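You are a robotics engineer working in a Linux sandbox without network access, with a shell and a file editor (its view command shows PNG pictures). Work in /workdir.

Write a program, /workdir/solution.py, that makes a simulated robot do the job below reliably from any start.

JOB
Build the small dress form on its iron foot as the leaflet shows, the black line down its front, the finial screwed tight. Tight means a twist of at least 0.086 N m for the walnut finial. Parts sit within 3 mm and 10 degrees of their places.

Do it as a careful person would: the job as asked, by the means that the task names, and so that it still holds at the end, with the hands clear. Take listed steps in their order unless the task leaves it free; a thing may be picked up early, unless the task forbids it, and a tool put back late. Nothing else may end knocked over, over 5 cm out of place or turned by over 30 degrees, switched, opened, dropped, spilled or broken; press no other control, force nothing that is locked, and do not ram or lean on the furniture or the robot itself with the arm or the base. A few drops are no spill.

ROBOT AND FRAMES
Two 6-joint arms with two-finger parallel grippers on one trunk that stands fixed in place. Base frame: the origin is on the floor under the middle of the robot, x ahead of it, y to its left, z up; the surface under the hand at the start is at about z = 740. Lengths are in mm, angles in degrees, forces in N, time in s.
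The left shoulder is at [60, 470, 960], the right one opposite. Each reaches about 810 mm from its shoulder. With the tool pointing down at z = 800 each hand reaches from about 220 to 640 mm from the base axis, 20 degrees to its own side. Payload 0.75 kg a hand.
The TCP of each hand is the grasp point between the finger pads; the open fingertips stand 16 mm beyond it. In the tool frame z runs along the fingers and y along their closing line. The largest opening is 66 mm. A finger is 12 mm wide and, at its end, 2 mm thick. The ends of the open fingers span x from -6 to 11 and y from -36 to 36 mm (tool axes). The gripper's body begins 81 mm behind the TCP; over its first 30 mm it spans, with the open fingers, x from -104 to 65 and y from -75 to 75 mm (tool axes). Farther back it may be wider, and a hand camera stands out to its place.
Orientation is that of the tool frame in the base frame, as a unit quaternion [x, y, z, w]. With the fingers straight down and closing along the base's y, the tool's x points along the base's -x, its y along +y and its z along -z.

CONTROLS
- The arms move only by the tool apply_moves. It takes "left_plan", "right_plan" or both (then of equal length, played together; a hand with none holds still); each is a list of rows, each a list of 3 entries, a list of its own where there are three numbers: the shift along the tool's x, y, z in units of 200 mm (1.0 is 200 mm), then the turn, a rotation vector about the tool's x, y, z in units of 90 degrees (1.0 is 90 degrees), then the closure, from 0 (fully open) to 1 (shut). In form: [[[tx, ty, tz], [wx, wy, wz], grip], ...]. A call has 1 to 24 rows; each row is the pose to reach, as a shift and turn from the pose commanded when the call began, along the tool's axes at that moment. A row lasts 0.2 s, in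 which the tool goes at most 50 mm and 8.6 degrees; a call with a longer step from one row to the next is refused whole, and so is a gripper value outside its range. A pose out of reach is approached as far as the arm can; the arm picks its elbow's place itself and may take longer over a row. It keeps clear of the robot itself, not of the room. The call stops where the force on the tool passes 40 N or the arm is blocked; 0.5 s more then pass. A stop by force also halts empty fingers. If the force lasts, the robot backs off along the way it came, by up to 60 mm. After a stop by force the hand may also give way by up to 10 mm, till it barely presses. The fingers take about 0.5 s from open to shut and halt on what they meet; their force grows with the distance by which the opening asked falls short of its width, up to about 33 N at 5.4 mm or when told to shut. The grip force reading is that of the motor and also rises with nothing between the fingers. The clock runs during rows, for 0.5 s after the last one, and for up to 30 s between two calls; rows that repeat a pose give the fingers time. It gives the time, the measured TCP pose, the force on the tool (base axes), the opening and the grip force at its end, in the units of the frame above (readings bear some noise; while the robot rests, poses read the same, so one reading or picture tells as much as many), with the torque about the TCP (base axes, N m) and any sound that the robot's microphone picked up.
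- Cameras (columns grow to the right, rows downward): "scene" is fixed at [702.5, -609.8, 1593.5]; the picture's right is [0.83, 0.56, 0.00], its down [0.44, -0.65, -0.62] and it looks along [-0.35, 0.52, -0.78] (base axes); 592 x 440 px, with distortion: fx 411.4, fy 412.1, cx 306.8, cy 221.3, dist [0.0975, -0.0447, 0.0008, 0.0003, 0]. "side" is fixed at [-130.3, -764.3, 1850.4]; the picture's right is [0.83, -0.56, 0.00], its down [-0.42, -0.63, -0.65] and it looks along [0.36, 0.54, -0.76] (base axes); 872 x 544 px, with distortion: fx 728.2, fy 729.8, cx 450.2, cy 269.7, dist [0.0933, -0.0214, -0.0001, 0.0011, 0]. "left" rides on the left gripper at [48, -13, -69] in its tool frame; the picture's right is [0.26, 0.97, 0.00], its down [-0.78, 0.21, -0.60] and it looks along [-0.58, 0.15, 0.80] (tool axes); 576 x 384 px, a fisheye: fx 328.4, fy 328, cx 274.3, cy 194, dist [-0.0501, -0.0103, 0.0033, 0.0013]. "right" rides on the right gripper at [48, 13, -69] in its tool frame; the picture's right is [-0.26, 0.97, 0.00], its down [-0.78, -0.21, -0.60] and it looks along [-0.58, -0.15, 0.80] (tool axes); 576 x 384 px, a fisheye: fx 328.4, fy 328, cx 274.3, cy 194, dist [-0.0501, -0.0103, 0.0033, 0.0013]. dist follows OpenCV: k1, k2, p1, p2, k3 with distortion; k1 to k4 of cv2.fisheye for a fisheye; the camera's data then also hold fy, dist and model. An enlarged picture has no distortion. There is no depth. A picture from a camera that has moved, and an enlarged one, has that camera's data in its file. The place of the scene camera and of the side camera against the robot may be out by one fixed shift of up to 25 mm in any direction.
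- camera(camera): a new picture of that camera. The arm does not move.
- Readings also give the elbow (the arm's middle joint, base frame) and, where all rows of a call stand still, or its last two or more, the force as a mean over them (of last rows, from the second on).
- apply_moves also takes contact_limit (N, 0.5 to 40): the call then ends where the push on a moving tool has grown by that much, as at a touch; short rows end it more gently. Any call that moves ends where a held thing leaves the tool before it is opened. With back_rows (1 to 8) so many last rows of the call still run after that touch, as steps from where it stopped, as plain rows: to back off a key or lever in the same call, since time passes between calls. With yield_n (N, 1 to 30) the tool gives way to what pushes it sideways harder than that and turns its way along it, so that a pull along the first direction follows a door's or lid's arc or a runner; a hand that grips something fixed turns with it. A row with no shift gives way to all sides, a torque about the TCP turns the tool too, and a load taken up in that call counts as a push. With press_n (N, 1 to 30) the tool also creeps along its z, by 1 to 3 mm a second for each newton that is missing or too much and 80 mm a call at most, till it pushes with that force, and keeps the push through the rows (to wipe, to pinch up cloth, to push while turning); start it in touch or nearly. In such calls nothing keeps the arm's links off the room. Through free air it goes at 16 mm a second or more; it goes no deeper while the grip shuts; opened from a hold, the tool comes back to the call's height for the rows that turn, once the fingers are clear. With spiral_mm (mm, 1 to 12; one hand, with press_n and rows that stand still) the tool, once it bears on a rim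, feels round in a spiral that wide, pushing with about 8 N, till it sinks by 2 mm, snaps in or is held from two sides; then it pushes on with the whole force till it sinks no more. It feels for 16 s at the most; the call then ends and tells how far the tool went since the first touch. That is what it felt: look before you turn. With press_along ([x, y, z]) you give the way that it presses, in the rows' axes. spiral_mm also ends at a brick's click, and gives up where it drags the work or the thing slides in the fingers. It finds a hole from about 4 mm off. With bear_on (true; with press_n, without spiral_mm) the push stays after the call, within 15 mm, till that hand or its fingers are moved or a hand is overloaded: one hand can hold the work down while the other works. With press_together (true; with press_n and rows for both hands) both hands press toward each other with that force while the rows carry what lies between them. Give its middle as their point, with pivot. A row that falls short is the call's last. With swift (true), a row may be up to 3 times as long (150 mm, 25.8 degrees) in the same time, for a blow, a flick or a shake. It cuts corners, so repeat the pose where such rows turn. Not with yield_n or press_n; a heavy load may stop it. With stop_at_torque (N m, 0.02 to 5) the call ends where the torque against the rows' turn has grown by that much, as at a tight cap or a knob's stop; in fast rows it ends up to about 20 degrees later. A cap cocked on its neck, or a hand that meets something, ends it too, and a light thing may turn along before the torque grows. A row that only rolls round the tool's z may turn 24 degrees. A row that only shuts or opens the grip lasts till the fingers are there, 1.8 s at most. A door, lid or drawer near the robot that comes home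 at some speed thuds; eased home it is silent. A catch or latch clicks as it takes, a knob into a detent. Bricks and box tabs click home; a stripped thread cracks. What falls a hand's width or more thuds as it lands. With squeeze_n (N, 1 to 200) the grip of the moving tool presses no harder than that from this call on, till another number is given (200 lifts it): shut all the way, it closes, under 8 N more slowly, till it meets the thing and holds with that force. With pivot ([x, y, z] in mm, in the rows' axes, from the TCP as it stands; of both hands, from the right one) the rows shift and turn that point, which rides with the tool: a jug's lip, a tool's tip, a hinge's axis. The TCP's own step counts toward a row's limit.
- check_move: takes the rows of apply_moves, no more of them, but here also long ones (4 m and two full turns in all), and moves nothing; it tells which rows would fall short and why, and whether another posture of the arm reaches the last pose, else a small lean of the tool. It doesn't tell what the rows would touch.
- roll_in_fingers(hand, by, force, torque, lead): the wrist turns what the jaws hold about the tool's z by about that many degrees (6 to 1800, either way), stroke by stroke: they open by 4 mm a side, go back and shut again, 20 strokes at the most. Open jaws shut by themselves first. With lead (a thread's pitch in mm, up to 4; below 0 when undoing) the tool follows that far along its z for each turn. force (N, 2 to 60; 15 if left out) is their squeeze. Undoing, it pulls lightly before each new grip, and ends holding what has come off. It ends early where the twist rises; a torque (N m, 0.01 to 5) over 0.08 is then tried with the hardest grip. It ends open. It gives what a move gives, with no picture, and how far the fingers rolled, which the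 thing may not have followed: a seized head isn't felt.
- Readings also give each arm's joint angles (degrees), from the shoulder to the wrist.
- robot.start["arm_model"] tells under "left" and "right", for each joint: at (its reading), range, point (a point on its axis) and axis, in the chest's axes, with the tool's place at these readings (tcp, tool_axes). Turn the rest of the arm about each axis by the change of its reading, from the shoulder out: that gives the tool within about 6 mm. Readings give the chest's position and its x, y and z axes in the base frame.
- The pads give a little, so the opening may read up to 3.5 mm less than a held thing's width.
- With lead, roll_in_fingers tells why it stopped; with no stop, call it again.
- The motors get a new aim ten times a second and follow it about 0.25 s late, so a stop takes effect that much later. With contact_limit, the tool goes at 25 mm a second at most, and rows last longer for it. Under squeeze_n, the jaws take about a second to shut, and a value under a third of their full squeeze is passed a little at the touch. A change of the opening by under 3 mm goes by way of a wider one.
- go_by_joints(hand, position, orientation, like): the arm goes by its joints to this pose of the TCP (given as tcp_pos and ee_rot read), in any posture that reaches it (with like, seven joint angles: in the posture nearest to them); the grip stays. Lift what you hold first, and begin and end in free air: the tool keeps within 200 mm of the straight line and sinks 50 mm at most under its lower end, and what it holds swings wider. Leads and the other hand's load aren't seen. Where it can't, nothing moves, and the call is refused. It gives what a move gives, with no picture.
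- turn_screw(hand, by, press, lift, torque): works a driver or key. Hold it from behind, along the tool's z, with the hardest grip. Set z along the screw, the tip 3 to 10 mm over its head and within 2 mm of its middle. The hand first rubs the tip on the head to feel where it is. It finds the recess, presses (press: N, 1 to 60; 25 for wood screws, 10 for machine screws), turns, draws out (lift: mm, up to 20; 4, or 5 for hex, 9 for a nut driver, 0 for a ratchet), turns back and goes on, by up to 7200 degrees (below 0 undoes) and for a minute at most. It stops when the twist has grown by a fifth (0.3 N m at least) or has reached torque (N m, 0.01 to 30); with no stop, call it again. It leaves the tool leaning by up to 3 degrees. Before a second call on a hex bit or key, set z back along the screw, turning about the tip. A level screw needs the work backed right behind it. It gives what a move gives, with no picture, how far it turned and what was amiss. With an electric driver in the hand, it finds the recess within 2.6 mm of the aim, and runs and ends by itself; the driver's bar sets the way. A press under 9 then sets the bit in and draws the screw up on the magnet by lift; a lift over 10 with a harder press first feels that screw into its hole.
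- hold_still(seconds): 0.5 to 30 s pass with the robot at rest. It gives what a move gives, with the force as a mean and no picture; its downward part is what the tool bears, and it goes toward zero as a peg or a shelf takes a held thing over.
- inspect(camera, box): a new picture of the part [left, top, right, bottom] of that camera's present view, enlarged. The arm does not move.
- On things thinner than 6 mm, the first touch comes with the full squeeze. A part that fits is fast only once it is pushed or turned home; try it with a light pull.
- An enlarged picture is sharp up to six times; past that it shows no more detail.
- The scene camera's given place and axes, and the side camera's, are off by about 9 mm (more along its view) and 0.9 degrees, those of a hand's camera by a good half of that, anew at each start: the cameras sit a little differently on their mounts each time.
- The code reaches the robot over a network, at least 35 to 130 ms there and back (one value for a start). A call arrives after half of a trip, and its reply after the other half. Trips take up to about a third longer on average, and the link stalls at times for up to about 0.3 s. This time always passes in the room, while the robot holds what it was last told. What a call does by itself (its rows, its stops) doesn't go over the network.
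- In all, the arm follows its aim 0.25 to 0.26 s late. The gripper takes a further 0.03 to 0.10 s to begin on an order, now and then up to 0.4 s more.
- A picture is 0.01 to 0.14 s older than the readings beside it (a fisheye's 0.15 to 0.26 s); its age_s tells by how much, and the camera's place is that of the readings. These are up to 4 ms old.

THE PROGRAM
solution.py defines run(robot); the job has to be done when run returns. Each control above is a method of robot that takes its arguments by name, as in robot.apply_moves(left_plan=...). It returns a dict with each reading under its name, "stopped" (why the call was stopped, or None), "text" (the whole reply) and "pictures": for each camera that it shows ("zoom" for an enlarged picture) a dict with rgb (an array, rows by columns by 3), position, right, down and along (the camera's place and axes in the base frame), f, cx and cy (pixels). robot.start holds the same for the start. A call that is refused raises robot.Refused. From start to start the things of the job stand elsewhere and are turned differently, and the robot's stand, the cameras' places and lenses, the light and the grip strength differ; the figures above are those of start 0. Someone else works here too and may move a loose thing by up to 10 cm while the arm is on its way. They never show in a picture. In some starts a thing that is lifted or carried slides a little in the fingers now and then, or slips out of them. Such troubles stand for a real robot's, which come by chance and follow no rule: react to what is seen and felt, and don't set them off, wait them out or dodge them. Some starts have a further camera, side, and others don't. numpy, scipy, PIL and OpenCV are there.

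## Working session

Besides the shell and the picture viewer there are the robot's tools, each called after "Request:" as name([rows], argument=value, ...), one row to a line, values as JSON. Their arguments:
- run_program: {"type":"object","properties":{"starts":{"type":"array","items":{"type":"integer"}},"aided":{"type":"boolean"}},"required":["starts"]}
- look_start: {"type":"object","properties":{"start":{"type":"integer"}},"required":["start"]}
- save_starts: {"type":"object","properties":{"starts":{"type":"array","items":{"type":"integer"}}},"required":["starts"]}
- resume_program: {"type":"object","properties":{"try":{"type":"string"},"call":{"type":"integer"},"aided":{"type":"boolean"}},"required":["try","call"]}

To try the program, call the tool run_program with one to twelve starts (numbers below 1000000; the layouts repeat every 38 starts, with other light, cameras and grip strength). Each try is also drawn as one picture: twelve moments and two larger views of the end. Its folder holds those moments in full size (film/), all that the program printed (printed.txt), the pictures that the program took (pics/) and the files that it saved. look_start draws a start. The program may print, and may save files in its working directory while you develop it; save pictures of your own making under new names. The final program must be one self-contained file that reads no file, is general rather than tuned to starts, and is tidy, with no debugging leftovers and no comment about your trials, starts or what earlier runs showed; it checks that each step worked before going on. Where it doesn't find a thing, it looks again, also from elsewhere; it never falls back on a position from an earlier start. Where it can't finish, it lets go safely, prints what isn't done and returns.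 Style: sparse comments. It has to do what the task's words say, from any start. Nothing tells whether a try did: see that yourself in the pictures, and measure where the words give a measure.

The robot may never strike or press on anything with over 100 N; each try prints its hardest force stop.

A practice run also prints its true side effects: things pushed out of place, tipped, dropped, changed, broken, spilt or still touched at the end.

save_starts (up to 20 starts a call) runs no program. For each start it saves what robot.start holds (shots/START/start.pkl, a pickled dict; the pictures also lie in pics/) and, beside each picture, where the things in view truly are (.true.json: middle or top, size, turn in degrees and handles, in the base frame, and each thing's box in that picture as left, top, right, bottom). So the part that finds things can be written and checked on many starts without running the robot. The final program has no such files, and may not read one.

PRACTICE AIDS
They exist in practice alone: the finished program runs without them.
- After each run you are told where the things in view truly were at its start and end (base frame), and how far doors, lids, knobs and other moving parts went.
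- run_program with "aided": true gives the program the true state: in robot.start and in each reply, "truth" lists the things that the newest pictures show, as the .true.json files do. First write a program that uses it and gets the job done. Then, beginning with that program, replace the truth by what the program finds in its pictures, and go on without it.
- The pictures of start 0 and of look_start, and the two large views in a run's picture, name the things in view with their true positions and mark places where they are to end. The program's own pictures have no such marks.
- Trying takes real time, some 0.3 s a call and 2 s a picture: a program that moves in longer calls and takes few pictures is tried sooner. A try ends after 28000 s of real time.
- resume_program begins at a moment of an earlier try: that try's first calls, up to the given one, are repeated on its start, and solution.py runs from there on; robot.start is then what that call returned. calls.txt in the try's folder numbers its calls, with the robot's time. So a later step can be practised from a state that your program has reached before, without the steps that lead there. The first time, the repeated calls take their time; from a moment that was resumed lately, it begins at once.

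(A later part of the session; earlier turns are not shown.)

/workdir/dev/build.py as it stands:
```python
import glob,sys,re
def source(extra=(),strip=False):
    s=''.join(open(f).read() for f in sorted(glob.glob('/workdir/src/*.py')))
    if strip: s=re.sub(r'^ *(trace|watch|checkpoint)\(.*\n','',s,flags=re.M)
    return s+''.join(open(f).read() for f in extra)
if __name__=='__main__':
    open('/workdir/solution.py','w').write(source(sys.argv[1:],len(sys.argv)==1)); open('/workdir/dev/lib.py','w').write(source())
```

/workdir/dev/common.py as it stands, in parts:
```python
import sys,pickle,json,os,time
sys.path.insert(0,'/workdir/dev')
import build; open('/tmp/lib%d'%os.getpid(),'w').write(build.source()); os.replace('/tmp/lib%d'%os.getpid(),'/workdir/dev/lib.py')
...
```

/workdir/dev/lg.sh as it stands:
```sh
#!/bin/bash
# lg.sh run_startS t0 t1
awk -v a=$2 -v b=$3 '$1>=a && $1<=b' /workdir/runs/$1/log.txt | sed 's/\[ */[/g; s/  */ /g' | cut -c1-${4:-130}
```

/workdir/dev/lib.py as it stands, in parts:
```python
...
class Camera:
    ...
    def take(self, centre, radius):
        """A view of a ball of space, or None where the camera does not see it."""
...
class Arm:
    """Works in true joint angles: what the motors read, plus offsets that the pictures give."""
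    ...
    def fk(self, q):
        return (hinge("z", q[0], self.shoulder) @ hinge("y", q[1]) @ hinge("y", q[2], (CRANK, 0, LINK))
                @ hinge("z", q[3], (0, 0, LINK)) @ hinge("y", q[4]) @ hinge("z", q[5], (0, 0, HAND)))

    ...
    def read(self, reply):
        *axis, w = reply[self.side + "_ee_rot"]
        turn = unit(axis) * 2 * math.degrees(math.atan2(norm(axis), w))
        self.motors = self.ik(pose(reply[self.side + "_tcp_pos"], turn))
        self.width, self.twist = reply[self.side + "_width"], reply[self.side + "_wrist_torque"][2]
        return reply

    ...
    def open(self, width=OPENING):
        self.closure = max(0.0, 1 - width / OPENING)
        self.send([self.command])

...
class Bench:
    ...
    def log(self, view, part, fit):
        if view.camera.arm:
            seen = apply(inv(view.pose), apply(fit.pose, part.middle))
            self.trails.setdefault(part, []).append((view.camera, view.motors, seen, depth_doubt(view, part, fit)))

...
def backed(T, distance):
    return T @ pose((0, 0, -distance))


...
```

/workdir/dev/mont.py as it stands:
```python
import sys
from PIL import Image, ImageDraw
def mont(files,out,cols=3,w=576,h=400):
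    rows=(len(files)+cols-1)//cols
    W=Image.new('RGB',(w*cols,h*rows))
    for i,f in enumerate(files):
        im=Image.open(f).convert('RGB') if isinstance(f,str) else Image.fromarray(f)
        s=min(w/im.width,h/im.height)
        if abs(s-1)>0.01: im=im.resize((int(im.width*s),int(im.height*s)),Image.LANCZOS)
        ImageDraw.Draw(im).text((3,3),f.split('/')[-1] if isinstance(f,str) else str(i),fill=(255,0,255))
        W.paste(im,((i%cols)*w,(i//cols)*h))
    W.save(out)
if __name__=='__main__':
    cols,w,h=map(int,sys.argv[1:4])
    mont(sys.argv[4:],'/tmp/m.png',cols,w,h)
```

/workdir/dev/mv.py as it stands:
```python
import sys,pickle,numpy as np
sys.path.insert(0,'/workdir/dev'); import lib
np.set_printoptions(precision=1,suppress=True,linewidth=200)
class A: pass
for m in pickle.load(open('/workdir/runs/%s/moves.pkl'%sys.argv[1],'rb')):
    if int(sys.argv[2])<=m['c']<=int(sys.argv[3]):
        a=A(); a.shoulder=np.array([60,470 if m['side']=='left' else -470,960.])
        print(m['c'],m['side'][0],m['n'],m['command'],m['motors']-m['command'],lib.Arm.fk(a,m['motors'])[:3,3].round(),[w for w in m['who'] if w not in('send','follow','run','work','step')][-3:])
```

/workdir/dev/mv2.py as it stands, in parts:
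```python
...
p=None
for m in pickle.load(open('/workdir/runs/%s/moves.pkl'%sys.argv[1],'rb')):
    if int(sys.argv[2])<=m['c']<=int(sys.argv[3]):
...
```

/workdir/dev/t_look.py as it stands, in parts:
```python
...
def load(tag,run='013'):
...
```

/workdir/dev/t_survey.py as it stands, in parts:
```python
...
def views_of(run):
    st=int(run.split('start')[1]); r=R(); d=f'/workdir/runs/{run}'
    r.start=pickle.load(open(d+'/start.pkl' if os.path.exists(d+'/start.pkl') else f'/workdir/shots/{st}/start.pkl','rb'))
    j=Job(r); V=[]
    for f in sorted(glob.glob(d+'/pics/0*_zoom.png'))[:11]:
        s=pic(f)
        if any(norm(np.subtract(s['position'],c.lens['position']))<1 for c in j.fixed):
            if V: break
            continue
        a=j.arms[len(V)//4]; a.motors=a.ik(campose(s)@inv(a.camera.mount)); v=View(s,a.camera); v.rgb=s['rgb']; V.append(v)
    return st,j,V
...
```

```bash
cd /workdir; tail -12 runs/018_start1/log.txt | cut -c1-200; cat src/c_vision.py
```

```text
                        ^^^^^^^^^^^^^^^^^^^^^^^^^^^^^^^^^^^^^^^^^^^
  File "solution.py", line 1981, in g
    after(self, r, *a, **k)
    ~~~~~^^^^^^^^^^^^^^^^^^
  File "solution.py", line 1992, in _looked
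    pickle.dump(dict(rgb=view.rgb, f=view.f, centre=view.centre, pose=view.pose, T=T, name=part.name, args=(a, k),
    ~~~~~~~~~~~^^^^^^^^^^^^^^^^^^^^^^^^^^^^^^^^^^^^^^^^^^^^^^^^^^^^^^^^^^^^^^^^^^^^^^^^^^^^^^^^^^^^^^^^^^^^^^^^^^^
                     fingers=[b[1] for b in view.blockers], poses=[p.pose for p in job.kit]), open("v/%03d.pkl" % n, "wb"))
                     ^^^^^^^^^^^^^^^^^^^^^^^^^^^^^^^^^^^^^^^^^^^^^^^^^^^^^^^^^^^^^^^^^^^^^^^^^^^^^^^^^^^^^^^^^^^^^^^^^^^^^^
_pickle.PicklingError: Can't pickle <class '<run_path>.Solid'>: import of module '<run_path>' failed

 579.9 c375 END cpu 36 wall 828


# ---------------------------------------------------------------- pictures

# Ranges of hue, saturation and value.
PAINTS = {"red": (-8, 12, .45, 1, 110, 255), "orange": (19, 34, .55, 1, 150, 255),
          "yellow": (44, 64, .45, 1, 140, 255), "green": (90, 125, .35, 1, 60, 255),
          "teal": (155, 185, .35, 1, 80, 255), "blue": (218, 248, .3, 1, 70, 255),
          "purple": (280, 330, .3, 1, 60, 255), "linen": (25, 65, .15, .52, 130, 255),
          "walnut": (12, 30, .3, .75, 35, 200), "brass": (30, 56, .4, 1, 60, 255),
          "iron": (-60, 42, 0, .3, 25, 130), "silver": (-180, 180, 0, .33, 70, 255),
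          "white": (-180, 180, 0, .2, 170, 255)}


def contrast(change):
    """Size of a change of log colour, in which hue counts for more than brightness."""
    r, g, b = change[..., 0], change[..., 1], change[..., 2]
    return np.sqrt(np.maximum(2 * (r * r + g * g + b * b) - 5 / 9 * (r + g + b) ** 2, 0))


class Pinhole:
    def __init__(self, camera_pose, f, centre, size):
        self.pose, self.f, self.centre, self.size = camera_pose, f, np.array(centre), np.array(size)

    @property
    def eye(self):
        return self.pose[:3, 3]

    def pixel(self, points):
        seen = (points - self.eye) @ self.pose[:3, :3]
        return seen[..., :2] / np.maximum(seen[..., 2:], 2) * self.f + self.centre

    def ray(self, pixel):
        xy = (np.asarray(pixel, float) - self.centre) / self.f
        return np.concatenate([xy, np.ones_like(xy[..., :1])], -1) @ self.pose[:3, :3].T

    def shows(self, points, margin=3):
        pixels = self.pixel(points)
        return ((pixels > margin) & (pixels < self.size - 1 - margin)).all(-1)

    def grain(self, point):
        """Millimetres per pixel at a point."""
        return max((point - self.eye) @ self.pose[:3, 2], 20) / self.f

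    def outline(self, part, T, count):
        """About `count` points on the edges that a part at pose T shows, their pixels and their normals there."""
        eye = apply(inv(T), self.eye)
        edges = [solid.points[solid.edges_from(eye)] for solid in part.solids]
        owner = np.repeat(np.arange(len(edges)), [len(e) for e in edges])
        ends = np.concatenate(edges)
        seen = self.pixel(apply(T, ends))
        run = np.r_[0, np.cumsum(norm(seen[:, 1] - seen[:, 0]) + 1e-9)]
        at = (np.arange(count) + 0.5) * run[-1] / count
        i = np.searchsorted(run, at) - 1
        ways = ends[i, 1] - ends[i, 0]
        points = ends[i, 0] + ways * ((at - run[i]) / (run[i + 1] - run[i]))[:, None]
        keep = unhidden(part, eye, points, owner[i])
        points, ways = apply(T, points[keep]), unit(ways[keep]) @ T[:3, :3].T
        pixels = self.pixel(points)
        return points, pixels, unit(self.pixel(points + 0.05 * ways) - pixels)[:, ::-1] * [1, -1]

    def patches(self, part, T):
        """For each paint of a part, points that ought to show it."""
        owner = np.repeat(np.arange(len(part.solids)), [len(solid.probes) for solid in part.solids])
        probes = np.concatenate([solid.probes for solid in part.solids])
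        keep = unhidden(part, apply(inv(T), self.eye), probes, owner)
        return [(solid.paint, apply(T, probes[keep & (owner == k)])) for k, solid in enumerate(part.solids)
                if solid.paint and keep[owner == k].any()]


def unhidden(part, eye, points, owner):
    keep = np.ones(len(points), bool)
    for k, solid in enumerate(part.solids):
        if not solid.flat:
            test = keep & (owner != k)
            keep[test] = ~solid.hides(eye, points[test], -0.5)
    return keep


class View(Pinhole):
    """An enlarged picture. Blockers, each (solid, pose, margin), are what stands in its way."""

    def __init__(self, picture, camera, shaded=False):
        super().__init__(None, picture["f"], (picture["cx"], picture["cy"]), picture["rgb"].shape[1::-1])
        self.tone = cv2.GaussianBlur(np.log(picture["rgb"].astype(np.float32) + 40), (0, 0), 0.9)
        self.camera, self.shaded = camera, shaded
        self.motors, self.width = (camera.arm.motors, camera.arm.width) if camera.arm else (None, None)
        self.refresh()

    def refresh(self):
        arm = self.camera.arm
        self.pose = self.camera.pose(self.motors)
        self.blockers = [(FINGER, T, 1.5) for T in finger_poses(arm.fk(self.motors + arm.offset), self.width)] \
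            if arm else []

    def clear(self, points, blockers=()):
        keep = self.shows(points)
        for solid, T, margin in [*self.blockers, *blockers]:
            into = inv(T)
            keep[keep] = ~solid.hides(apply(into, self.eye), apply(into, points[keep]), margin)
        return keep

    def sample(self, pixels, image=None):
        return cv2.remap(self.tone if image is None else image, pixels.astype(np.float32), None, cv2.INTER_LINEAR,
                         borderMode=cv2.BORDER_REPLICATE)

    def find_edges(self, pixels, normals, reach):
        """For each pixel, the offset along its normal to the likeliest edge, and that edge's strength (0 to 1)."""
        steps = np.arange(-int(reach) - 2, int(reach) + 3, dtype=float)
        across = normals[:, None, ::-1] * [1, -1]
        lanes = [self.sample(pixels[:, None] + normals[:, None] * steps[:, None] + k * across) for k in (-2, 0, 2)]
        mean = sum(lanes) / 3
        slope = contrast(mean[:, 2:] - mean[:, :-2]) / 2
        skew = contrast(lanes[2] - lanes[0])[:, 2:-2] / 4
        before, here, after = slope[:, :-2], slope[:, 1:-1], slope[:, 2:]
        clean = np.maximum(here - 1.2 * skew - 0.004, 0)
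        strength = clean / (clean + 0.025) * ((here >= before) & (here > after))
        offset = steps[2:-2] + np.clip(0.5 * (after - before) / np.maximum(2 * here - before - after, 1e-6), -1, 1)
        best = (strength * np.exp(-(offset / reach) ** 2)).argmax(1)
        rows = np.arange(len(best))
        return offset[rows, best], strength[rows, best]


def likeness(tone, paint, shaded):
    """How well colours match a paint, from 0 to 1. Overexposed ones may be paler, those under the hand darker."""
    h0, h1, s0, s1, v0, v1 = PAINTS[paint]
    h, s, v = cv2.split(cv2.cvtColor(np.maximum(np.exp(tone) - 40, 1), cv2.COLOR_RGB2HSV))
    off_hue = np.maximum(np.abs(wrap(h - (h0 + h1) / 2)) - (h1 - h0) / 2, 0) * np.minimum(s / 0.2, 1)
    s0, v0 = s0 - 0.02 * (v - 240).clip(0, 12), v0 * (0.4 if shaded else 1)
    return np.exp(-(off_hue / 6) ** 2 - ((s - s.clip(s0, s1)) / 0.12) ** 2 - (np.log(v / v.clip(v0, v1)) / 0.3) ** 2)


class Chart(Pinhole):
    """A view redrawn coarsely, square to the x-y plane of `frame`, to try many places of a part at once."""

    def __init__(self, view, frame, radius, grain, blockers=(), faint=0.04):
        eye, size = apply(inv(frame), view.eye), int(2 * radius / grain)
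        super().__init__(frame @ pose(eye, (180, 0, 0)), eye[2] / grain,
                         size / 2 + eye[:2] * [1, -1] / grain, (size, size))
        grid = self.eye + eye[2] * self.ray(np.dstack(np.meshgrid(np.arange(size), np.arange(size))))
        blur = 0.4 * grain / view.grain(frame[:3, 3])
        self.tone = view.sample(view.pixel(grid), cv2.GaussianBlur(view.tone, (0, 0), blur))
        known = view.shows(grid).astype(np.uint8)
        for solid, T, _ in [*view.blockers, *blockers]:
            corners = self.pixel(apply(T, solid.corners)).clip(-1e5, 1e5)
            cv2.fillConvexPoly(known, cv2.convexHull(corners.astype(np.int32)), 0)
        self.known = cv2.erode(known, np.ones((5, 5))) > 0
        gx, gy = cv2.Sobel(self.tone, -1, 1, 0) / 8, cv2.Sobel(self.tone, -1, 0, 1) / 8
        slopes = [contrast(gx * math.cos(a) + gy * math.sin(a)) for a in np.arange(8) * math.pi / 8]
        self.step, self.shaded, self.edges, self.paints = grain, view.shaded, [], {}
        for k in range(8):
            clean = np.maximum(slopes[k] - 1.2 * slopes[k - 4], 0)
            clean /= clean + faint
            clean = (cv2.dilate(clean, np.ones((3, 3))) + clean) / 2
            self.edges.append(cv2.GaussianBlur(np.where(self.known, clean, np.float32(0.2)), (0, 0), 0.7))

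    def slide(self, part, T, radius):
        """The best score, and its pose, among the shifts of pose T within the plane."""
        grain = self.grain(apply(T, part.middle))
        n = math.ceil(radius / grain)

        def mean(images, pixels):
            corners = np.clip(np.round(pixels).astype(int) - n, 0, self.size - 2 * n - 1).tolist()
            return sum(im[y:y + 2 * n + 1, x:x + 2 * n + 1] for im, (x, y) in zip(images, corners)) / len(corners)

        _, pixels, normals = self.outline(part, T, 80)
        facing = np.round(np.arctan2(normals[:, 1], normals[:, 0]) / math.pi * 8).astype(int) % 8
        score = mean([self.edges[k] for k in facing], pixels)
        for paint, points in self.patches(part, T):
            score = score * (0.4 + 0.6 * mean(itertools.repeat(self.paint(paint)), self.pixel(points)))
        y, x = np.unravel_index(score.argmax(), score.shape)
        return float(score[y, x]), moved(T, self.pose[:3, :2] @ [x - n, y - n] * grain)

    def paint(self, name):
        if name not in self.paints:
            self.paints[name] = np.where(self.known, likeness(self.tone, name, self.shaded), np.float32(0.2))
        return self.paints[name]

    def hints(self, part, radius):
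        """Where all the paints of a part show within that distance."""
        grain, found = self.step, True
        for solid in part.solids[:2]:
            if solid.paint:
                k = max(2, int(0.5 * np.ptp(solid.corners, axis=0)[:2].min() / grain))
                solid_there = (cv2.blur(self.paint(solid.paint), (k, k)) > 0.5).astype(np.uint8)
                found = found & (cv2.dilate(solid_there, np.ones((int(2 * radius / grain),) * 2)) > 0)
        return found


class Fit:
    """A part's pose, fitted to the edges of a view from a guess whose doubt (mm, degrees; base axes) is given."""

    def __init__(self, view, part, guess, doubt, blockers=(), reach=3.0):
        prior = np.diag(1 / np.square(doubt, dtype=float))
        self.grain = grain = view.grain(apply(guess, part.middle))
        self.pose, self.quality, self.share, self.afloat = guess, 0.0, 0.0, 0.0
        count = int(np.clip(4 * part.radius / grain, 100, 320))
        for reach in np.geomspace(np.clip(reach / grain, 4, 30), 2.5, 6):
            points, pixels, normals = view.outline(part, self.pose, count)
            keep = view.clear(points, blockers)
            if keep.sum() < 20:
                return
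            points, pixels, normals = points[keep], pixels[keep], normals[keep]
            miss, strength = view.find_edges(pixels, normals, reach)
            seen = apply(inv(view.pose), points)
            pull = np.c_[normals, -(normals * seen[:, :2]).sum(1) / seen[:, 2]] * view.f / seen[:, 2:]
            pull = pull @ view.pose[:3, :3].T
            rates = np.c_[pull, np.radians(np.cross(points - self.pose[:3, 3], pull))]
            back, hold, step = np.concatenate(gap(self.pose, guess)), prior * (reach / 2.5) ** 2, np.zeros(6)
            for width in (reach, reach / 2, reach / 3):
                weight = strength / (1 + ((miss - rates @ step) / width) ** 2) ** 2 / (1 + (0.25 / grain) ** 2)
                step = np.linalg.solve((rates.T * weight) @ rates + hold, rates.T @ (weight * miss) + hold @ back)
            self.pose = moved(self.pose, step[:3], step[3:])
        close = np.exp(-((miss - rates @ step) / max(1.2, 0.35 / grain)) ** 2)
        self.share = keep.mean()
        self.quality = (close * np.minimum(strength / 0.4, 1)).mean() * min(1.0, 0.6 + 0.6 * self.share)
        for paint, points in view.patches(part, self.pose):
            points = points[view.clear(points, blockers)]
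            match = likeness(view.sample(view.pixel(points)[None]), paint, view.shaded).mean() if len(points) else 0.3
            self.quality *= min(1.0, 0.5 + 1.2 * match)


class Camera:
    def __init__(self, robot, name, arm=None):
        self.robot, self.name, self.arm = robot, name, arm
        self.lens = lens = robot.start["pictures"][name]
        u, _, v = np.linalg.svd(np.c_[lens["right"], lens["down"], lens["along"]])
        self.mount = pose(lens["position"])
        self.mount[:3, :3] = u @ v
        if arm:
            self.mount = inv(arm.tool) @ self.mount
        self.error, self.doubt = np.zeros(6), [4.0] * 3 + [0.4] * 3

    def pose(self, motors):
        carrier = self.arm.fk(motors + self.arm.offset) if self.arm else np.eye(4)
        return carrier @ pose(self.error[:3], self.error[3:]) @ self.mount

    def take(self, centre, radius):
        """A view of a ball of space, or None where the camera does not see it."""
        lens, size = self.lens, self.lens["rgb"].shape[1::-1]
        centre = apply(inv(self.pose(self.arm and self.arm.motors)), centre)
        rim = apply(levelled(pose(centre), unit(centre)), oval(0, radius, n=16))
        angle = np.minimum(np.arctan2(norm(rim[:, :2]), rim[:, 2]), 0.75)
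        out = angle if self.arm else np.tan(angle)
        out = out * (1 + lens["dist"][0] * out ** 2 + lens["dist"][1] * out ** 4)
        pixels = (unit(rim[:, :2]) * out[:, None] * lens["f"] + [lens["cx"], lens["cy"]]).clip(0, size)
        if centre[2] <= 0 or np.ptp(pixels, axis=0).min() < 20:
            return None
        box = np.r_[pixels.min(0), pixels.max(0)].round().astype(int).tolist()
        return View(self.robot.inspect(camera=self.name, box=box)["pictures"]["zoom"], self, norm(centre) < 220)
```

```bash
cd /workdir; for s in 1 3 4 5 9 10 12 15 16 18 19 40; do echo "== $s"; grep -h "TROUBLE\|SOUND" runs/018_start$s/log.txt | cut -c1-130 | awk '{k=$0; sub(/^ *[0-9.]+ c[0-9]+ /,"",k); if(c[k]++<2) print}' | head -8; done
```

```text
== 1
 505.9 c329 TROUBLE a pose is out of the right arm's reach
== 3
 294.3 c201 TROUBLE the waist is not where it was
== 4
 173.5 c104 TROUBLE the right arm stopped: stopped in row 1 (right hand): the held thing left the tool; the commanded pose is now 
 310.6 c192 TROUBLE the left arm stopped: stopped in row 11 (left hand): the held thing left the tool; the commanded pose is now t
 540.6 c342 TROUBLE the rib does not go on
 542.2 c343 TROUBLE there is no place for the rib
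 545.5 c344 TROUBLE there is no place for the rib
== 5
 286.6 c179 TROUBLE the left arm stopped: stopped in row 2 (left hand): the held thing left the tool; the commanded pose is now th
 506.0 c325 TROUBLE the left arm stopped: stopped in row 2 (left hand): the held thing left the tool; the commanded pose is now th
 644.3 c414 SOUND heard: thud
 644.3 c414 TROUBLE the right arm stopped: stopped in row 9 (right hand): the held thing left the tool; the commanded pose is now 
== 9
  77.0 c41 TROUBLE the bust is not where it was
 130.6 c76 TROUBLE the left arm stopped: stopped in row 2 (left hand): the held thing left the tool; the commanded pose is now the
 532.0 c367 TROUBLE the neck lies differently
== 10
== 12
== 15
 138.5 c80 TROUBLE the fingers missed the plate
 148.6 c87 TROUBLE no arm can bring the plate within reach
 155.4 c91 TROUBLE no arm can bring the plate within reach
== 16
 253.1 c151 TROUBLE the right arm stopped: stopped in row 9 (right hand): the held thing left the tool; the commanded pose is now 
 393.8 c244 TROUBLE the left arm stopped: stopped in row 14 (left hand): the held thing left the tool; the commanded pose is now t
 450.1 c276 SOUND heard: thud
 450.1 c276 TROUBLE the right arm stopped: stopped in row 18 (right hand): the held thing left the tool; the commanded pose is now
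 635.9 c393 SOUND heard: thud, thud
 635.9 c393 TROUBLE the right arm stopped: stopped in row 10 (right hand): the held thing left the tool; the commanded pose is now
 699.9 c436 TROUBLE the neck is not to be seen
 765.0 c478 TROUBLE the neck is not to be seen
== 18
 579.7 c388 TROUBLE a pose is out of the left arm's reach
== 19
== 40
 210.8 c132 TROUBLE the hem is not where it was
 237.4 c152 TROUBLE no arm can bring the hem within reach
 561.3 c382 TROUBLE the right arm stopped: stopped in row 9 (right hand): the held thing left the tool; the commanded pose is now 
```

```bash
cd /workdir; sed -i 's/name=part.name, args=(a, k),/name=part.name, args=(a[:2], {}),/' dev/hooks.py; dev/lg.sh 018_start15 120 160; echo; dev/lg.sh 018_start4 478 500; echo; dev/lg.sh 018_start16 615 650
```

```text
 122.8 c66 lower 4.0 0 [-0.1 -0.2 5.5] [0.2 0.1 0.2]
 122.8 c67 look 9 left column q0.90 s0.85 [-0. 0. -0.] [0. 0. -0.]
 122.8 c67 engaged? [-0.1 -0.2 5.5] [0.2 0.1 0.2]
 124.6 c68 lower -1 0.0 [-0.3 0.1 1.2] [0.3 0.4 0.3]
 126.0 c69 lower -9 0.0 [0.2 -0.1 0.9] [0.3 0.2 -0.1]
 130.2 c74 look 10 left column q0.89 s1.00 [0.1 -1.7 1.4] [-1.3 -0.3 -0.1]
 130.2 c74 SEATED column [0.1 -1.7 1.4] [-1.3 -0.3 -0.1]
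 130.2 c74 == TAKE plate left grip(z10 y180 l0 o66) [563.7 164.7 750.2]
 133.2 c76 look 11 left plate q0.85 s1.00 [-0.8 1.3 0.6] [-0.5 0. -1. ]
 133.2 c76 afloat plate 0.6
 138.5 c80 closed w 0.0 [-0.2 0.4 -2.7] [0.1 0.2 -0. ]
 138.5 c80 TROUBLE the fingers missed the plate
 142.4 c83 hunted [('plate', (array([554.9, 89.1, 750.4]), 0))]
 145.1 c85 look 12 left column q0.84 s1.00 [0.3 -0.2 -0.4] [-0.5 -0.3 -0. ]
 145.1 c85 centred [0. 0. 0.]
 148.6 c87 look 13 left plate q0.95 s0.97 [-1. 1.8 0.6] [-0.4 -0.3 0.6]
 148.6 c87 examine None
 148.6 c87 TROUBLE no arm can bring the plate within reach
 152.0 c89 look 14 left column q0.83 s1.00 [-0.1 -0.3 -0. ] [-0.3 -0.1 -0.1]
 152.0 c89 centred [0. 0. 0.]
 155.4 c91 look 15 left plate q0.96 s1.00 [-0.1 0.1 0.5] [-0.3 -0.2 -0. ]
 155.4 c91 examine None
 155.4 c91 TROUBLE no arm can bring the plate within reach
 158.9 c93 look 16 left column q0.87 s1.00 [-0.2 -1.5 0.3] [-1.1 0.2 -0.1]
 158.9 c93 centred [0. 0. 0.]

 478.2 c307 lower 3.0 3 [-1.5 0.4 5.9] [1.3 2.5 0.3]
 478.2 c308 look 50 left rib q0.87 s0.84 [0.4 -0.1 2.1] [0.1 0.1 0. ]
 478.2 c308 engaged? [-1.2 0.3 8. ] [1.4 2.5 0.3]
 481.8 c309 lower 0.0 5 [-3.3 0.1 7. ] [1.6 3.3 0.2]
 484.2 c312 look 51 left rib q0.88 s0.83 [0.2 0. 1.2] [0.3 0. 0.1]
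 488.9 c315 lower 4.0 0 [4.1 -1.9 16.5] [-0.5 -0.6 0.2]
 492.3 c316 lower 3.0 3 [3.1 -2.1 15.9] [0. 0.3 0.1]
 495.8 c317 lower 0.0 5 [1.8 -1.1 16.4] [0.5 1. 0.5]
 498.6 c320 look 52 left rib q0.89 s0.83 [-0.1 -0.4 0.1] [-1.1 0.2 0.1]

 624.5 c390 look 62 left neck q0.96 s0.92 [0.7 1.2 -1.4] [0.1 -105.5 2.3]
 624.5 c390 socket None
 635.9 c393 STOPPED apply_moves stopped in row 10 (right hand): the held thing left the tool; the commanded pose is now the measur
 635.9 c393 SOUND heard: thud, thud
 635.9 c393 TROUBLE the right arm stopped: stopped in row 10 (right hand): the held thing left the tool; the commanded pose is now
```

```bash
cd /workdir; dev/lg.sh 018_start4 438 479; dev/lg.sh 018_start4 498 542 | grep -v look;  echo; dev/lg.sh 018_start16 595 625; python3 dev/mv.py 018_start16 386 396 | cut -c1-220
```

```text
 438.8 c284 look 45 left rib q0.92 s1.00 [0.6 2.3 0.2] [-0.2 -0.3 -0.2]
 438.8 c284 afloat rib 0.2
 444.7 c288 closed w 45.4 [0.2 -0.1 -4.2] [0.1 0.1 -0.1]
 455.8 c293 look 46 left rib q0.83 s0.84 [2.9 -1.5 5.1] [-3.5 -6.5 0.2]
 460.6 c296 lower 4.0 0 [1.1 0.3 7. ] [0.2 0.9 -0.1]
 464.1 c297 lower 3.0 3 [-0.5 -0.7 4.6] [0.4 1.5 0.4]
 464.1 c298 look 47 left rib q0.84 s0.85 [1.7 -0.7 4.2] [-1.1 -2.5 -0. ]
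 464.1 c298 engaged? [1.2 -1.4 8.8] [-0.7 -1. 0.3]
 467.7 c299 lower 0.0 5 [0.2 0.8 5.4] [-0. 0.2 0.3]
 467.7 c300 look 48 left rib q0.86 s0.84 [0.1 -0.2 2.8] [-0.1 0.7 -0. ]
 467.7 c300 engaged? [0.3 0.6 8.2] [-0.2 0.9 0.3]
 470.1 c303 look 49 left rib q0.87 s0.84 [0. 0. 0.] [0.1 -0. 0.1]
 474.7 c306 lower 4.0 0 [3.3 -1.6 14.2] [0.1 0.2 -0. ]
 478.2 c307 lower 3.0 3 [-1.5 0.4 5.9] [1.3 2.5 0.3]
 478.2 c308 look 50 left rib q0.87 s0.84 [0.4 -0.1 2.1] [0.1 0.1 0. ]
 478.2 c308 engaged? [-1.2 0.3 8. ] [1.4 2.5 0.3]
 503.3 c323 lower 4.0 0 [2.8 -1.1 17.7] [-0.3 -0.4 -0.1]
 506.8 c324 lower 3.0 3 [2.3 -0.6 17.8] [0.1 0.2 0.3]
 510.2 c325 lower 0.0 5 [1.3 0.1 17.8] [0.5 0.8 0.3]
 517.6 c331 lower 4.0 0 [2.4 -1.4 17.4] [-0.1 -0.3 -0.1]
 521.0 c332 lower 3.0 3 [2.3 -0.4 16.8] [0.3 0.2 0.5]
 524.5 c333 lower 0.0 5 [0.4 -0.5 16.7] [0.4 1.1 0.3]
 532.0 c339 lower 4.0 0 [3.1 -1. 17.5] [-0.3 -0.3 0. ]
 535.4 c340 lower 3.0 3 [1. 0.3 17.8] [-0. 0.5 0.4]
 539.0 c341 lower 0.0 5 [1.1 0.2 17.7] [-0.1 0.8 0.4]
 540.6 c342 TROUBLE the rib does not go on

 598.6 c373 lower 4.0 0 [-1.2 -0.4 2.4] [-0.7 1.1 0.1]
 598.6 c374 look 59 right shoulder q0.71 s0.50 [-0. 0. -0.] [0. 0.1 0.1]
 598.6 c374 engaged? [-1.2 -0.4 2.4] [-0.6 1.2 0.2]
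 600.5 c375 lower -1 0.0 [0.6 0.5 0.7] [-0.6 1. 0.2]
 601.9 c376 lower -9 0.0 [1.1 0.6 -0.3] [-0.9 1.2 0.2]
 606.2 c381 look 60 right shoulder q0.94 s0.88 [0.1 0. -0.1] [0.2 0.2 -0.2]
 606.2 c381 SEATED shoulder [0.1 0. -0.1] [0.2 0.2 -0.2]
 606.2 c381 == TAKE neck right grip(z12 y123 l0 o51) [310.4 -218.1 749.1]
 609.8 c383 look 61 right neck q0.93 s1.00 [0.4 0.5 0.5] [0.5 0.2 -0.2]
 609.8 c383 afloat neck 0.5
 614.1 c386 closed w 25.0 [-1.1 -0.2 -1.1] [-0.1 0.2 -0.1]
 624.5 c390 look 62 left neck q0.96 s0.92 [0.7 1.2 -1.4] [0.1 -105.5 2.3]
 624.5 c390 socket None
386 r 1 [ 45.3  23.9 118.6   3.7  37.4 -73.5] [-0.3  0.2  0.3  0.2  0.2 -0.1] [ 306. -213.  770.] ['close_on', 'shut', 'open']
387 r 2 [ 45.4  16.5 119.5   3.8  42.8 -73.5] [-0.2  1.7 -0.2  0.   0.3 -0.1] [ 301. -214.  806.] ['mount', 'pick', 'glide']
388 r 21 [  42.6   46.1   80.9  124.4   58.1 -137.1] [ 0.2  2.4  0.1 -0.2 -0.1  0.2] [433.  66. 930.] ['find_socket', 'go', 'travel']
389 l 17 [-15.4  36.7  81.4 -60.9 104.9  10.6] [-0.1  1.  -0.1 -0.1 -0.1 -1. ] [403. 200. 959.] ['find_socket', 'go', 'travel']
391 l 13 [  0.4 -27.2 109.    1.3  98.3  10. ] [-0.5  1.1 -0.5 -0.3  0.6 -0.6] [ 275.  473. 1096.] ['park', 'go', 'travel']
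392 r 21 [49.4 40.4 77.2 38.  61.8 33.9] [-0.2  1.7  1.4  0.3 -0.3 -0.4] [314.  -9. 822.] ['engage', 'go', 'travel']
394 r 5 [50.9 34.2 72.9  8.2 69.9 93.6] [ 0.1  1.5  0.8  0.4  0.1 -0.1] [358. -57. 871.] ['<module>', 'free_hand', 'glide']
396 r 7 [41.5 36.1 54.1 31.8 99.1 71.5] [ 0.2  0.8  0.7 -0.2 -0.1  0. ] [357. -66. 988.] ['hover_view', 'go', 'travel']
```

View /workdir/runs/018_start15/film.png

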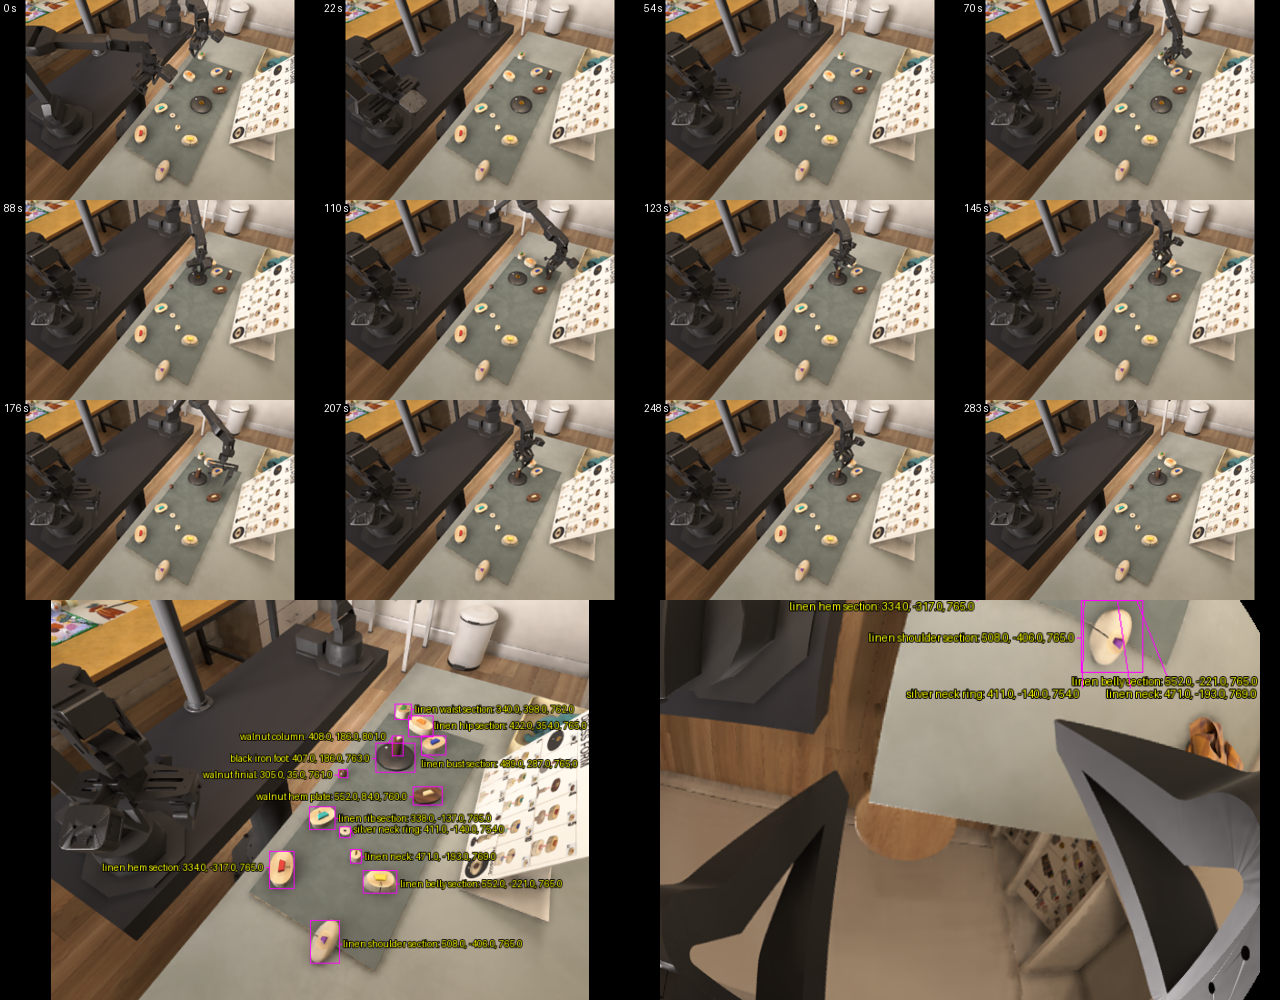

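```bash
cd /workdir; ls runs/018_start4/v | grep -v pkl | sed -n 38,56p | tr '\n' ' '; python3 dev/mont.py 4 400 330 runs/018_start4/v/04[1-9]*.jpg runs/018_start4/v/05[0-2]*.jpg; dev/lg.sh 018_start4 385 439 | grep -v lower;  python3 dev/mv.py 018_start4 286 300 | cut -c1-220
```

```text
038_waist.jpg 039_waist.jpg 040_waist.jpg 041_waist.jpg 042_waist.jpg 043_rib.jpg 044_rib.jpg 045_rib.jpg 046_rib.jpg 047_rib.jpg 048_rib.jpg 049_rib.jpg 050_rib.jpg 051_rib.jpg 052_rib.jpg 053_rib.jpg 054_rib.jpg  387.1 c250 closed w 41.4 [-0.6 -0.6 -0.8] [-0.2 -0. 0.1]
 397.2 c255 look 40 left waist q0.85 s0.86 [0.3 -0.3 0.4] [-0.3 -0.2 -0.2]
 401.8 c259 look 41 left waist q0.81 s0.86 [-0. -0.1 -0.1] [-0.1 0. 0. ]
 401.8 c259 engaged? [-0.4 0.1 2.1] [0.6 1.1 0.1]
 408.9 c266 look 42 left waist q0.80 s0.87 [0.7 -0.2 0.1] [-0.3 -0.3 -0. ]
 408.9 c266 SEATED waist [0.7 -0.2 0.1] [-0.3 -0.3 -0. ]
 408.9 c266 == TAKE rib right grip(z12 y180 l0 o66) [332.7 -152.3 751.6]
 415.5 c269 look 43 right rib q0.88 s1.00 [-0.7 0.4 0.5] [0.4 0. -0.4]
 415.5 c269 afloat rib 0.6
 420.9 c273 closed w 48.1 [1. -0.9 -0.3] [0.3 -0.1 -0. ]
 421.9 c274 put [363.2 -20.9 751.6]
 423.8 c276 look 44 right rib q0.91 s0.85 [-0.8 2.1 1.7] [4. 1.9 -1.1]
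 430.1 c281 == TAKE rib left grip(z12 y0 l0 o66) [363.2 -20.9 751.6]
 438.8 c284 look 45 left rib q0.92 s1.00 [0.6 2.3 0.2] [-0.2 -0.3 -0.2]
 438.8 c284 afloat rib 0.2
286 l 4 [-58.   59.1  47.5  -1.2  72.   63.2] [-0.1  0.6  0.9 -0.   0.  -0. ] [360. -19. 766.] ['pick', 'close_on', 'glide']
287 l 2 [-58.2  57.2  48.8  -1.1  72.   62.9] [ 0.   2.5 -0.1 -0.1  0.   0.2] [359. -18. 765.] ['pick', 'close_on', 'glide']
288 l 1 [-58.2  57.2  48.8  -1.1  72.   62.9] [ 0.   2.3  0.4 -0.1 -0.2  0.2] [358. -18. 765.] ['close_on', 'shut', 'open']
289 l 2 [-58.1  53.   51.1  -1.2  74.1  63. ] [-0.   2.4  0.1  0.1 -0.1  0. ] [356. -13. 796.] ['mount', 'pick', 'glide']
290 l 18 [-46.6  46.4  44.3  -1.1  87.3 -29.1] [-0.3  2.4 -0.1  0.1  0.1  0.4] [443.  57. 896.] ['engage', 'go', 'travel']
291 l 19 [ -31.    15.7   80.9   -1.1   81.5 -102.5] [-0.7  2.1  0.1  0.  -0.2 -0.1] [436. 233. 982.] ['engage', 'go', 'travel']
292 l 3 [ -30.9   16.    82.8   -1.1   79.3 -102.1] [-0.5  1.7  0.3  0.1 -0.3 -0.6] [436. 237. 972.] ['mount', 'engage', 'glide']
294 l 4 [ -30.7   22.5   76.9   -1.6   86.7 -101.6] [-0.3  0.5  1.1  0.1 -0.2 -0. ] [435. 239. 958.] ['mount', 'engage', 'glide']
295 l 1 [ -30.8   21.8   77.2   -1.9   86.7 -101.5] [-0.2  1.1  0.6  0.2 -0.  -0.1] [435. 238. 959.] ['mount', 'engage', 'line_up']
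296 l 9 [ -30.8   23.8   77.2   -1.9   86.9 -101.7] [-0.1  0.3  0.4  0.1 -0.   0.1] [435. 238. 951.] ['mount', 'engage', 'lower']
297 l 14 [ -30.8   24.1   77.2   -2.    87.1 -101.3] [-0.2  0.3  0.3 -0.1 -0.  -0.7] [434. 237. 949.] ['mount', 'engage', 'lower']
299 l 14 [ -30.8   25.1   77.2   -1.9   87.7 -101.5] [-0.   0.1 -0.1 -0.2  0.5 -0.3] [433. 239. 945.] ['mount', 'engage', 'lower']
```

View /tmp/m.png

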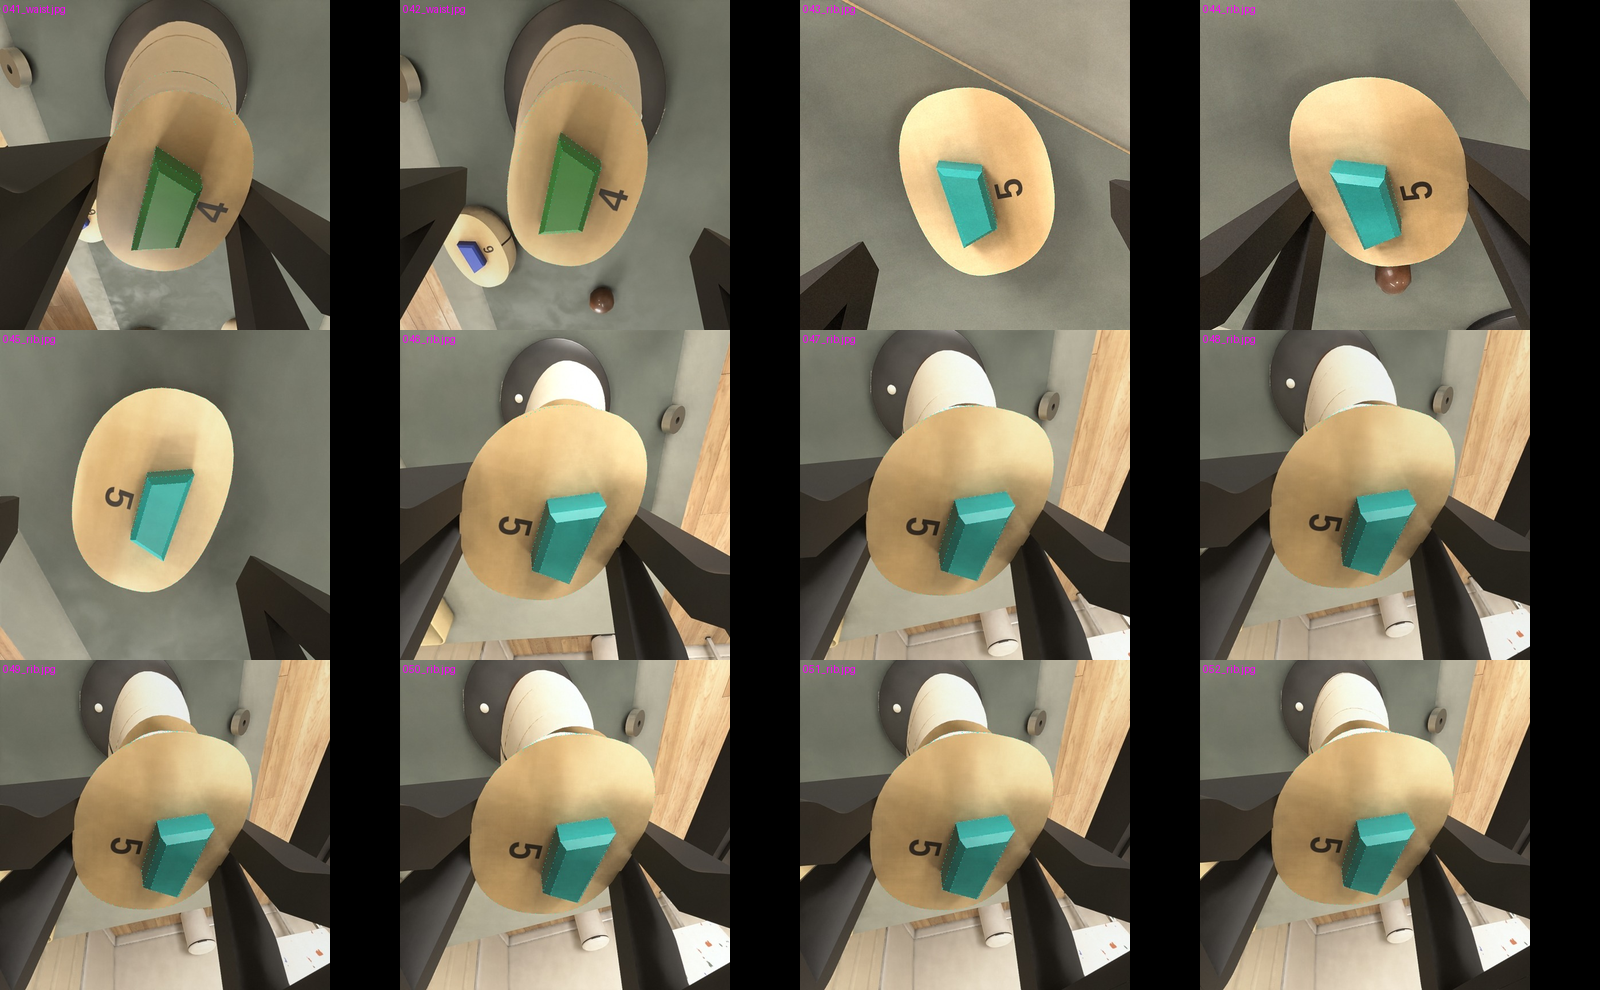

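```bash
cd /workdir; cat > dev/slips.py <<'E'
import sys,re,glob,pickle; sys.path.insert(0,'/workdir/dev')
from common import *
class R: pass
for d in sorted(sum((glob.glob('/workdir/runs/%s_start*'%r) for r in sys.argv[1:]),[])):
    try: L=open(d+'/log.txt').read().splitlines(); M=pickle.load(open(d+'/moves.pkl','rb'))
    except Exception: continue
    r=R(); r.start=pickle.load(open(d+'/start.pkl','rb')); arms={s:Arm(r,s) for s in('left','right')}
    for i,l in enumerate(L):
        if 'STOPPED' in l and 'held thing' in l:
            c=int(l.split()[1][1:]); take=[x for x in L[:i] if '== TAKE' in x][-1].split(); h=[x for x in L[i:] if 'hunted' in x][:1]
            m=[m for m in M if m['c']>c][:1]; p=backed(arms[m[0]['side']].fk(m[0]['motors']),-45)[:3,3] if m else None
            b=[m for m in M if m['c']<c][-1]
            print(d.split('/')[-1],c,take[4],np.round(p) if m else None,b['who'][-3:],re.sub(r' +|array',' ',h[0].split('hunted')[1]) if h else '')
E
python3 dev/slips.py 013 018
```

```text
013_start16 187 hip [461. -62. 821.] ['pick', 'glide', 'follow']  [('hip', ( ([462.8, -67.6, 748.9]), 0))]
013_start16 359 neck [ 298. -200.  813.] ['pick', 'glide', 'follow']  [('neck', ( ([ 312.4, -216.6, 748.9]), 0))]
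013_start19 397 ring [ 348. -157. 1085.] ['pick', 'glide', 'follow']  [('ring', ( ([ 547.4, -344.7, 764.4]), 70))]
013_start4 32 plate [328. 364. 803.] ['pick', 'glide', 'follow']  [('plate', ( ([360.1, 325.4, 751.8]), 0))]
013_start40 196 belly [ 442. -320.  818.] ['pick', 'glide', 'follow']  [('belly', ( ([ 436.4, -323.5, 751.3]), 0))]
013_start40 247 waist [294.  19. 990.] ['pick', 'glide', 'follow']  [('waist', ( ([266.8, 55. , 785.3]), 174))]
013_start5 251 belly [357.  26. 980.] ['pick', 'glide', 'follow']  [('belly', ( ([319.7, -8.5, 751.4]), 0))]
018_start16 151 hem [ 396. -336.  912.] ['pick', 'glide', 'follow']  [('hem', ( ([ 351.6, -396.9, 749.2]), 0))]
018_start16 244 waist [458. -51. 802.] ['pick', 'glide', 'follow']  [('waist', ( ([492.4, 71.7, 749.6]), 0))]
018_start16 276 waist [ 508. -121.  910.] ['pick', 'glide', 'follow']  [('waist', ( ([ 502. , -129.5, 749.5]), 0))]
018_start16 393 neck [354. -52. 827.] ['go', 'travel', 'follow']  [('neck', False)]
018_start4 104 hem [ 346. -330.  815.] ['pick', 'glide', 'follow']  [('hem', ( ([ 348.9, -337.8, 751.8]), 0))]
018_start4 192 belly [461.  56. 861.] ['pick', 'glide', 'follow']  [('belly', ( ([404.6, 12. , 751.6]), 0))]
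018_start40 382 neck [ 537. -243.  986.] ['go', 'travel', 'follow']  [('neck', ( ([ 523.8, -198.6, 748.2]), 0))]
018_start5 179 hip [472. 259. 823.] ['pick', 'glide', 'follow']  [('hip', ( ([468.8, 253.4, 750.1]), 0))]
018_start5 325 bust [503. 404. 821.] ['close_on', 'shut', 'open']  [('bust', ( ([485.8, 393.4, 747.4]), 11))]
018_start5 414 neck [ 543. -301.  960.] ['pick', 'glide', 'follow']  [('neck', ( ([ 594.6, -302.3, 750.3]), 0))]
018_start9 76 foot [451. 255. 744.] ['step', 'slide_foot', 'follow']  [('foot', ( ([445.2, 259.8, 750.5]), 0))]
```

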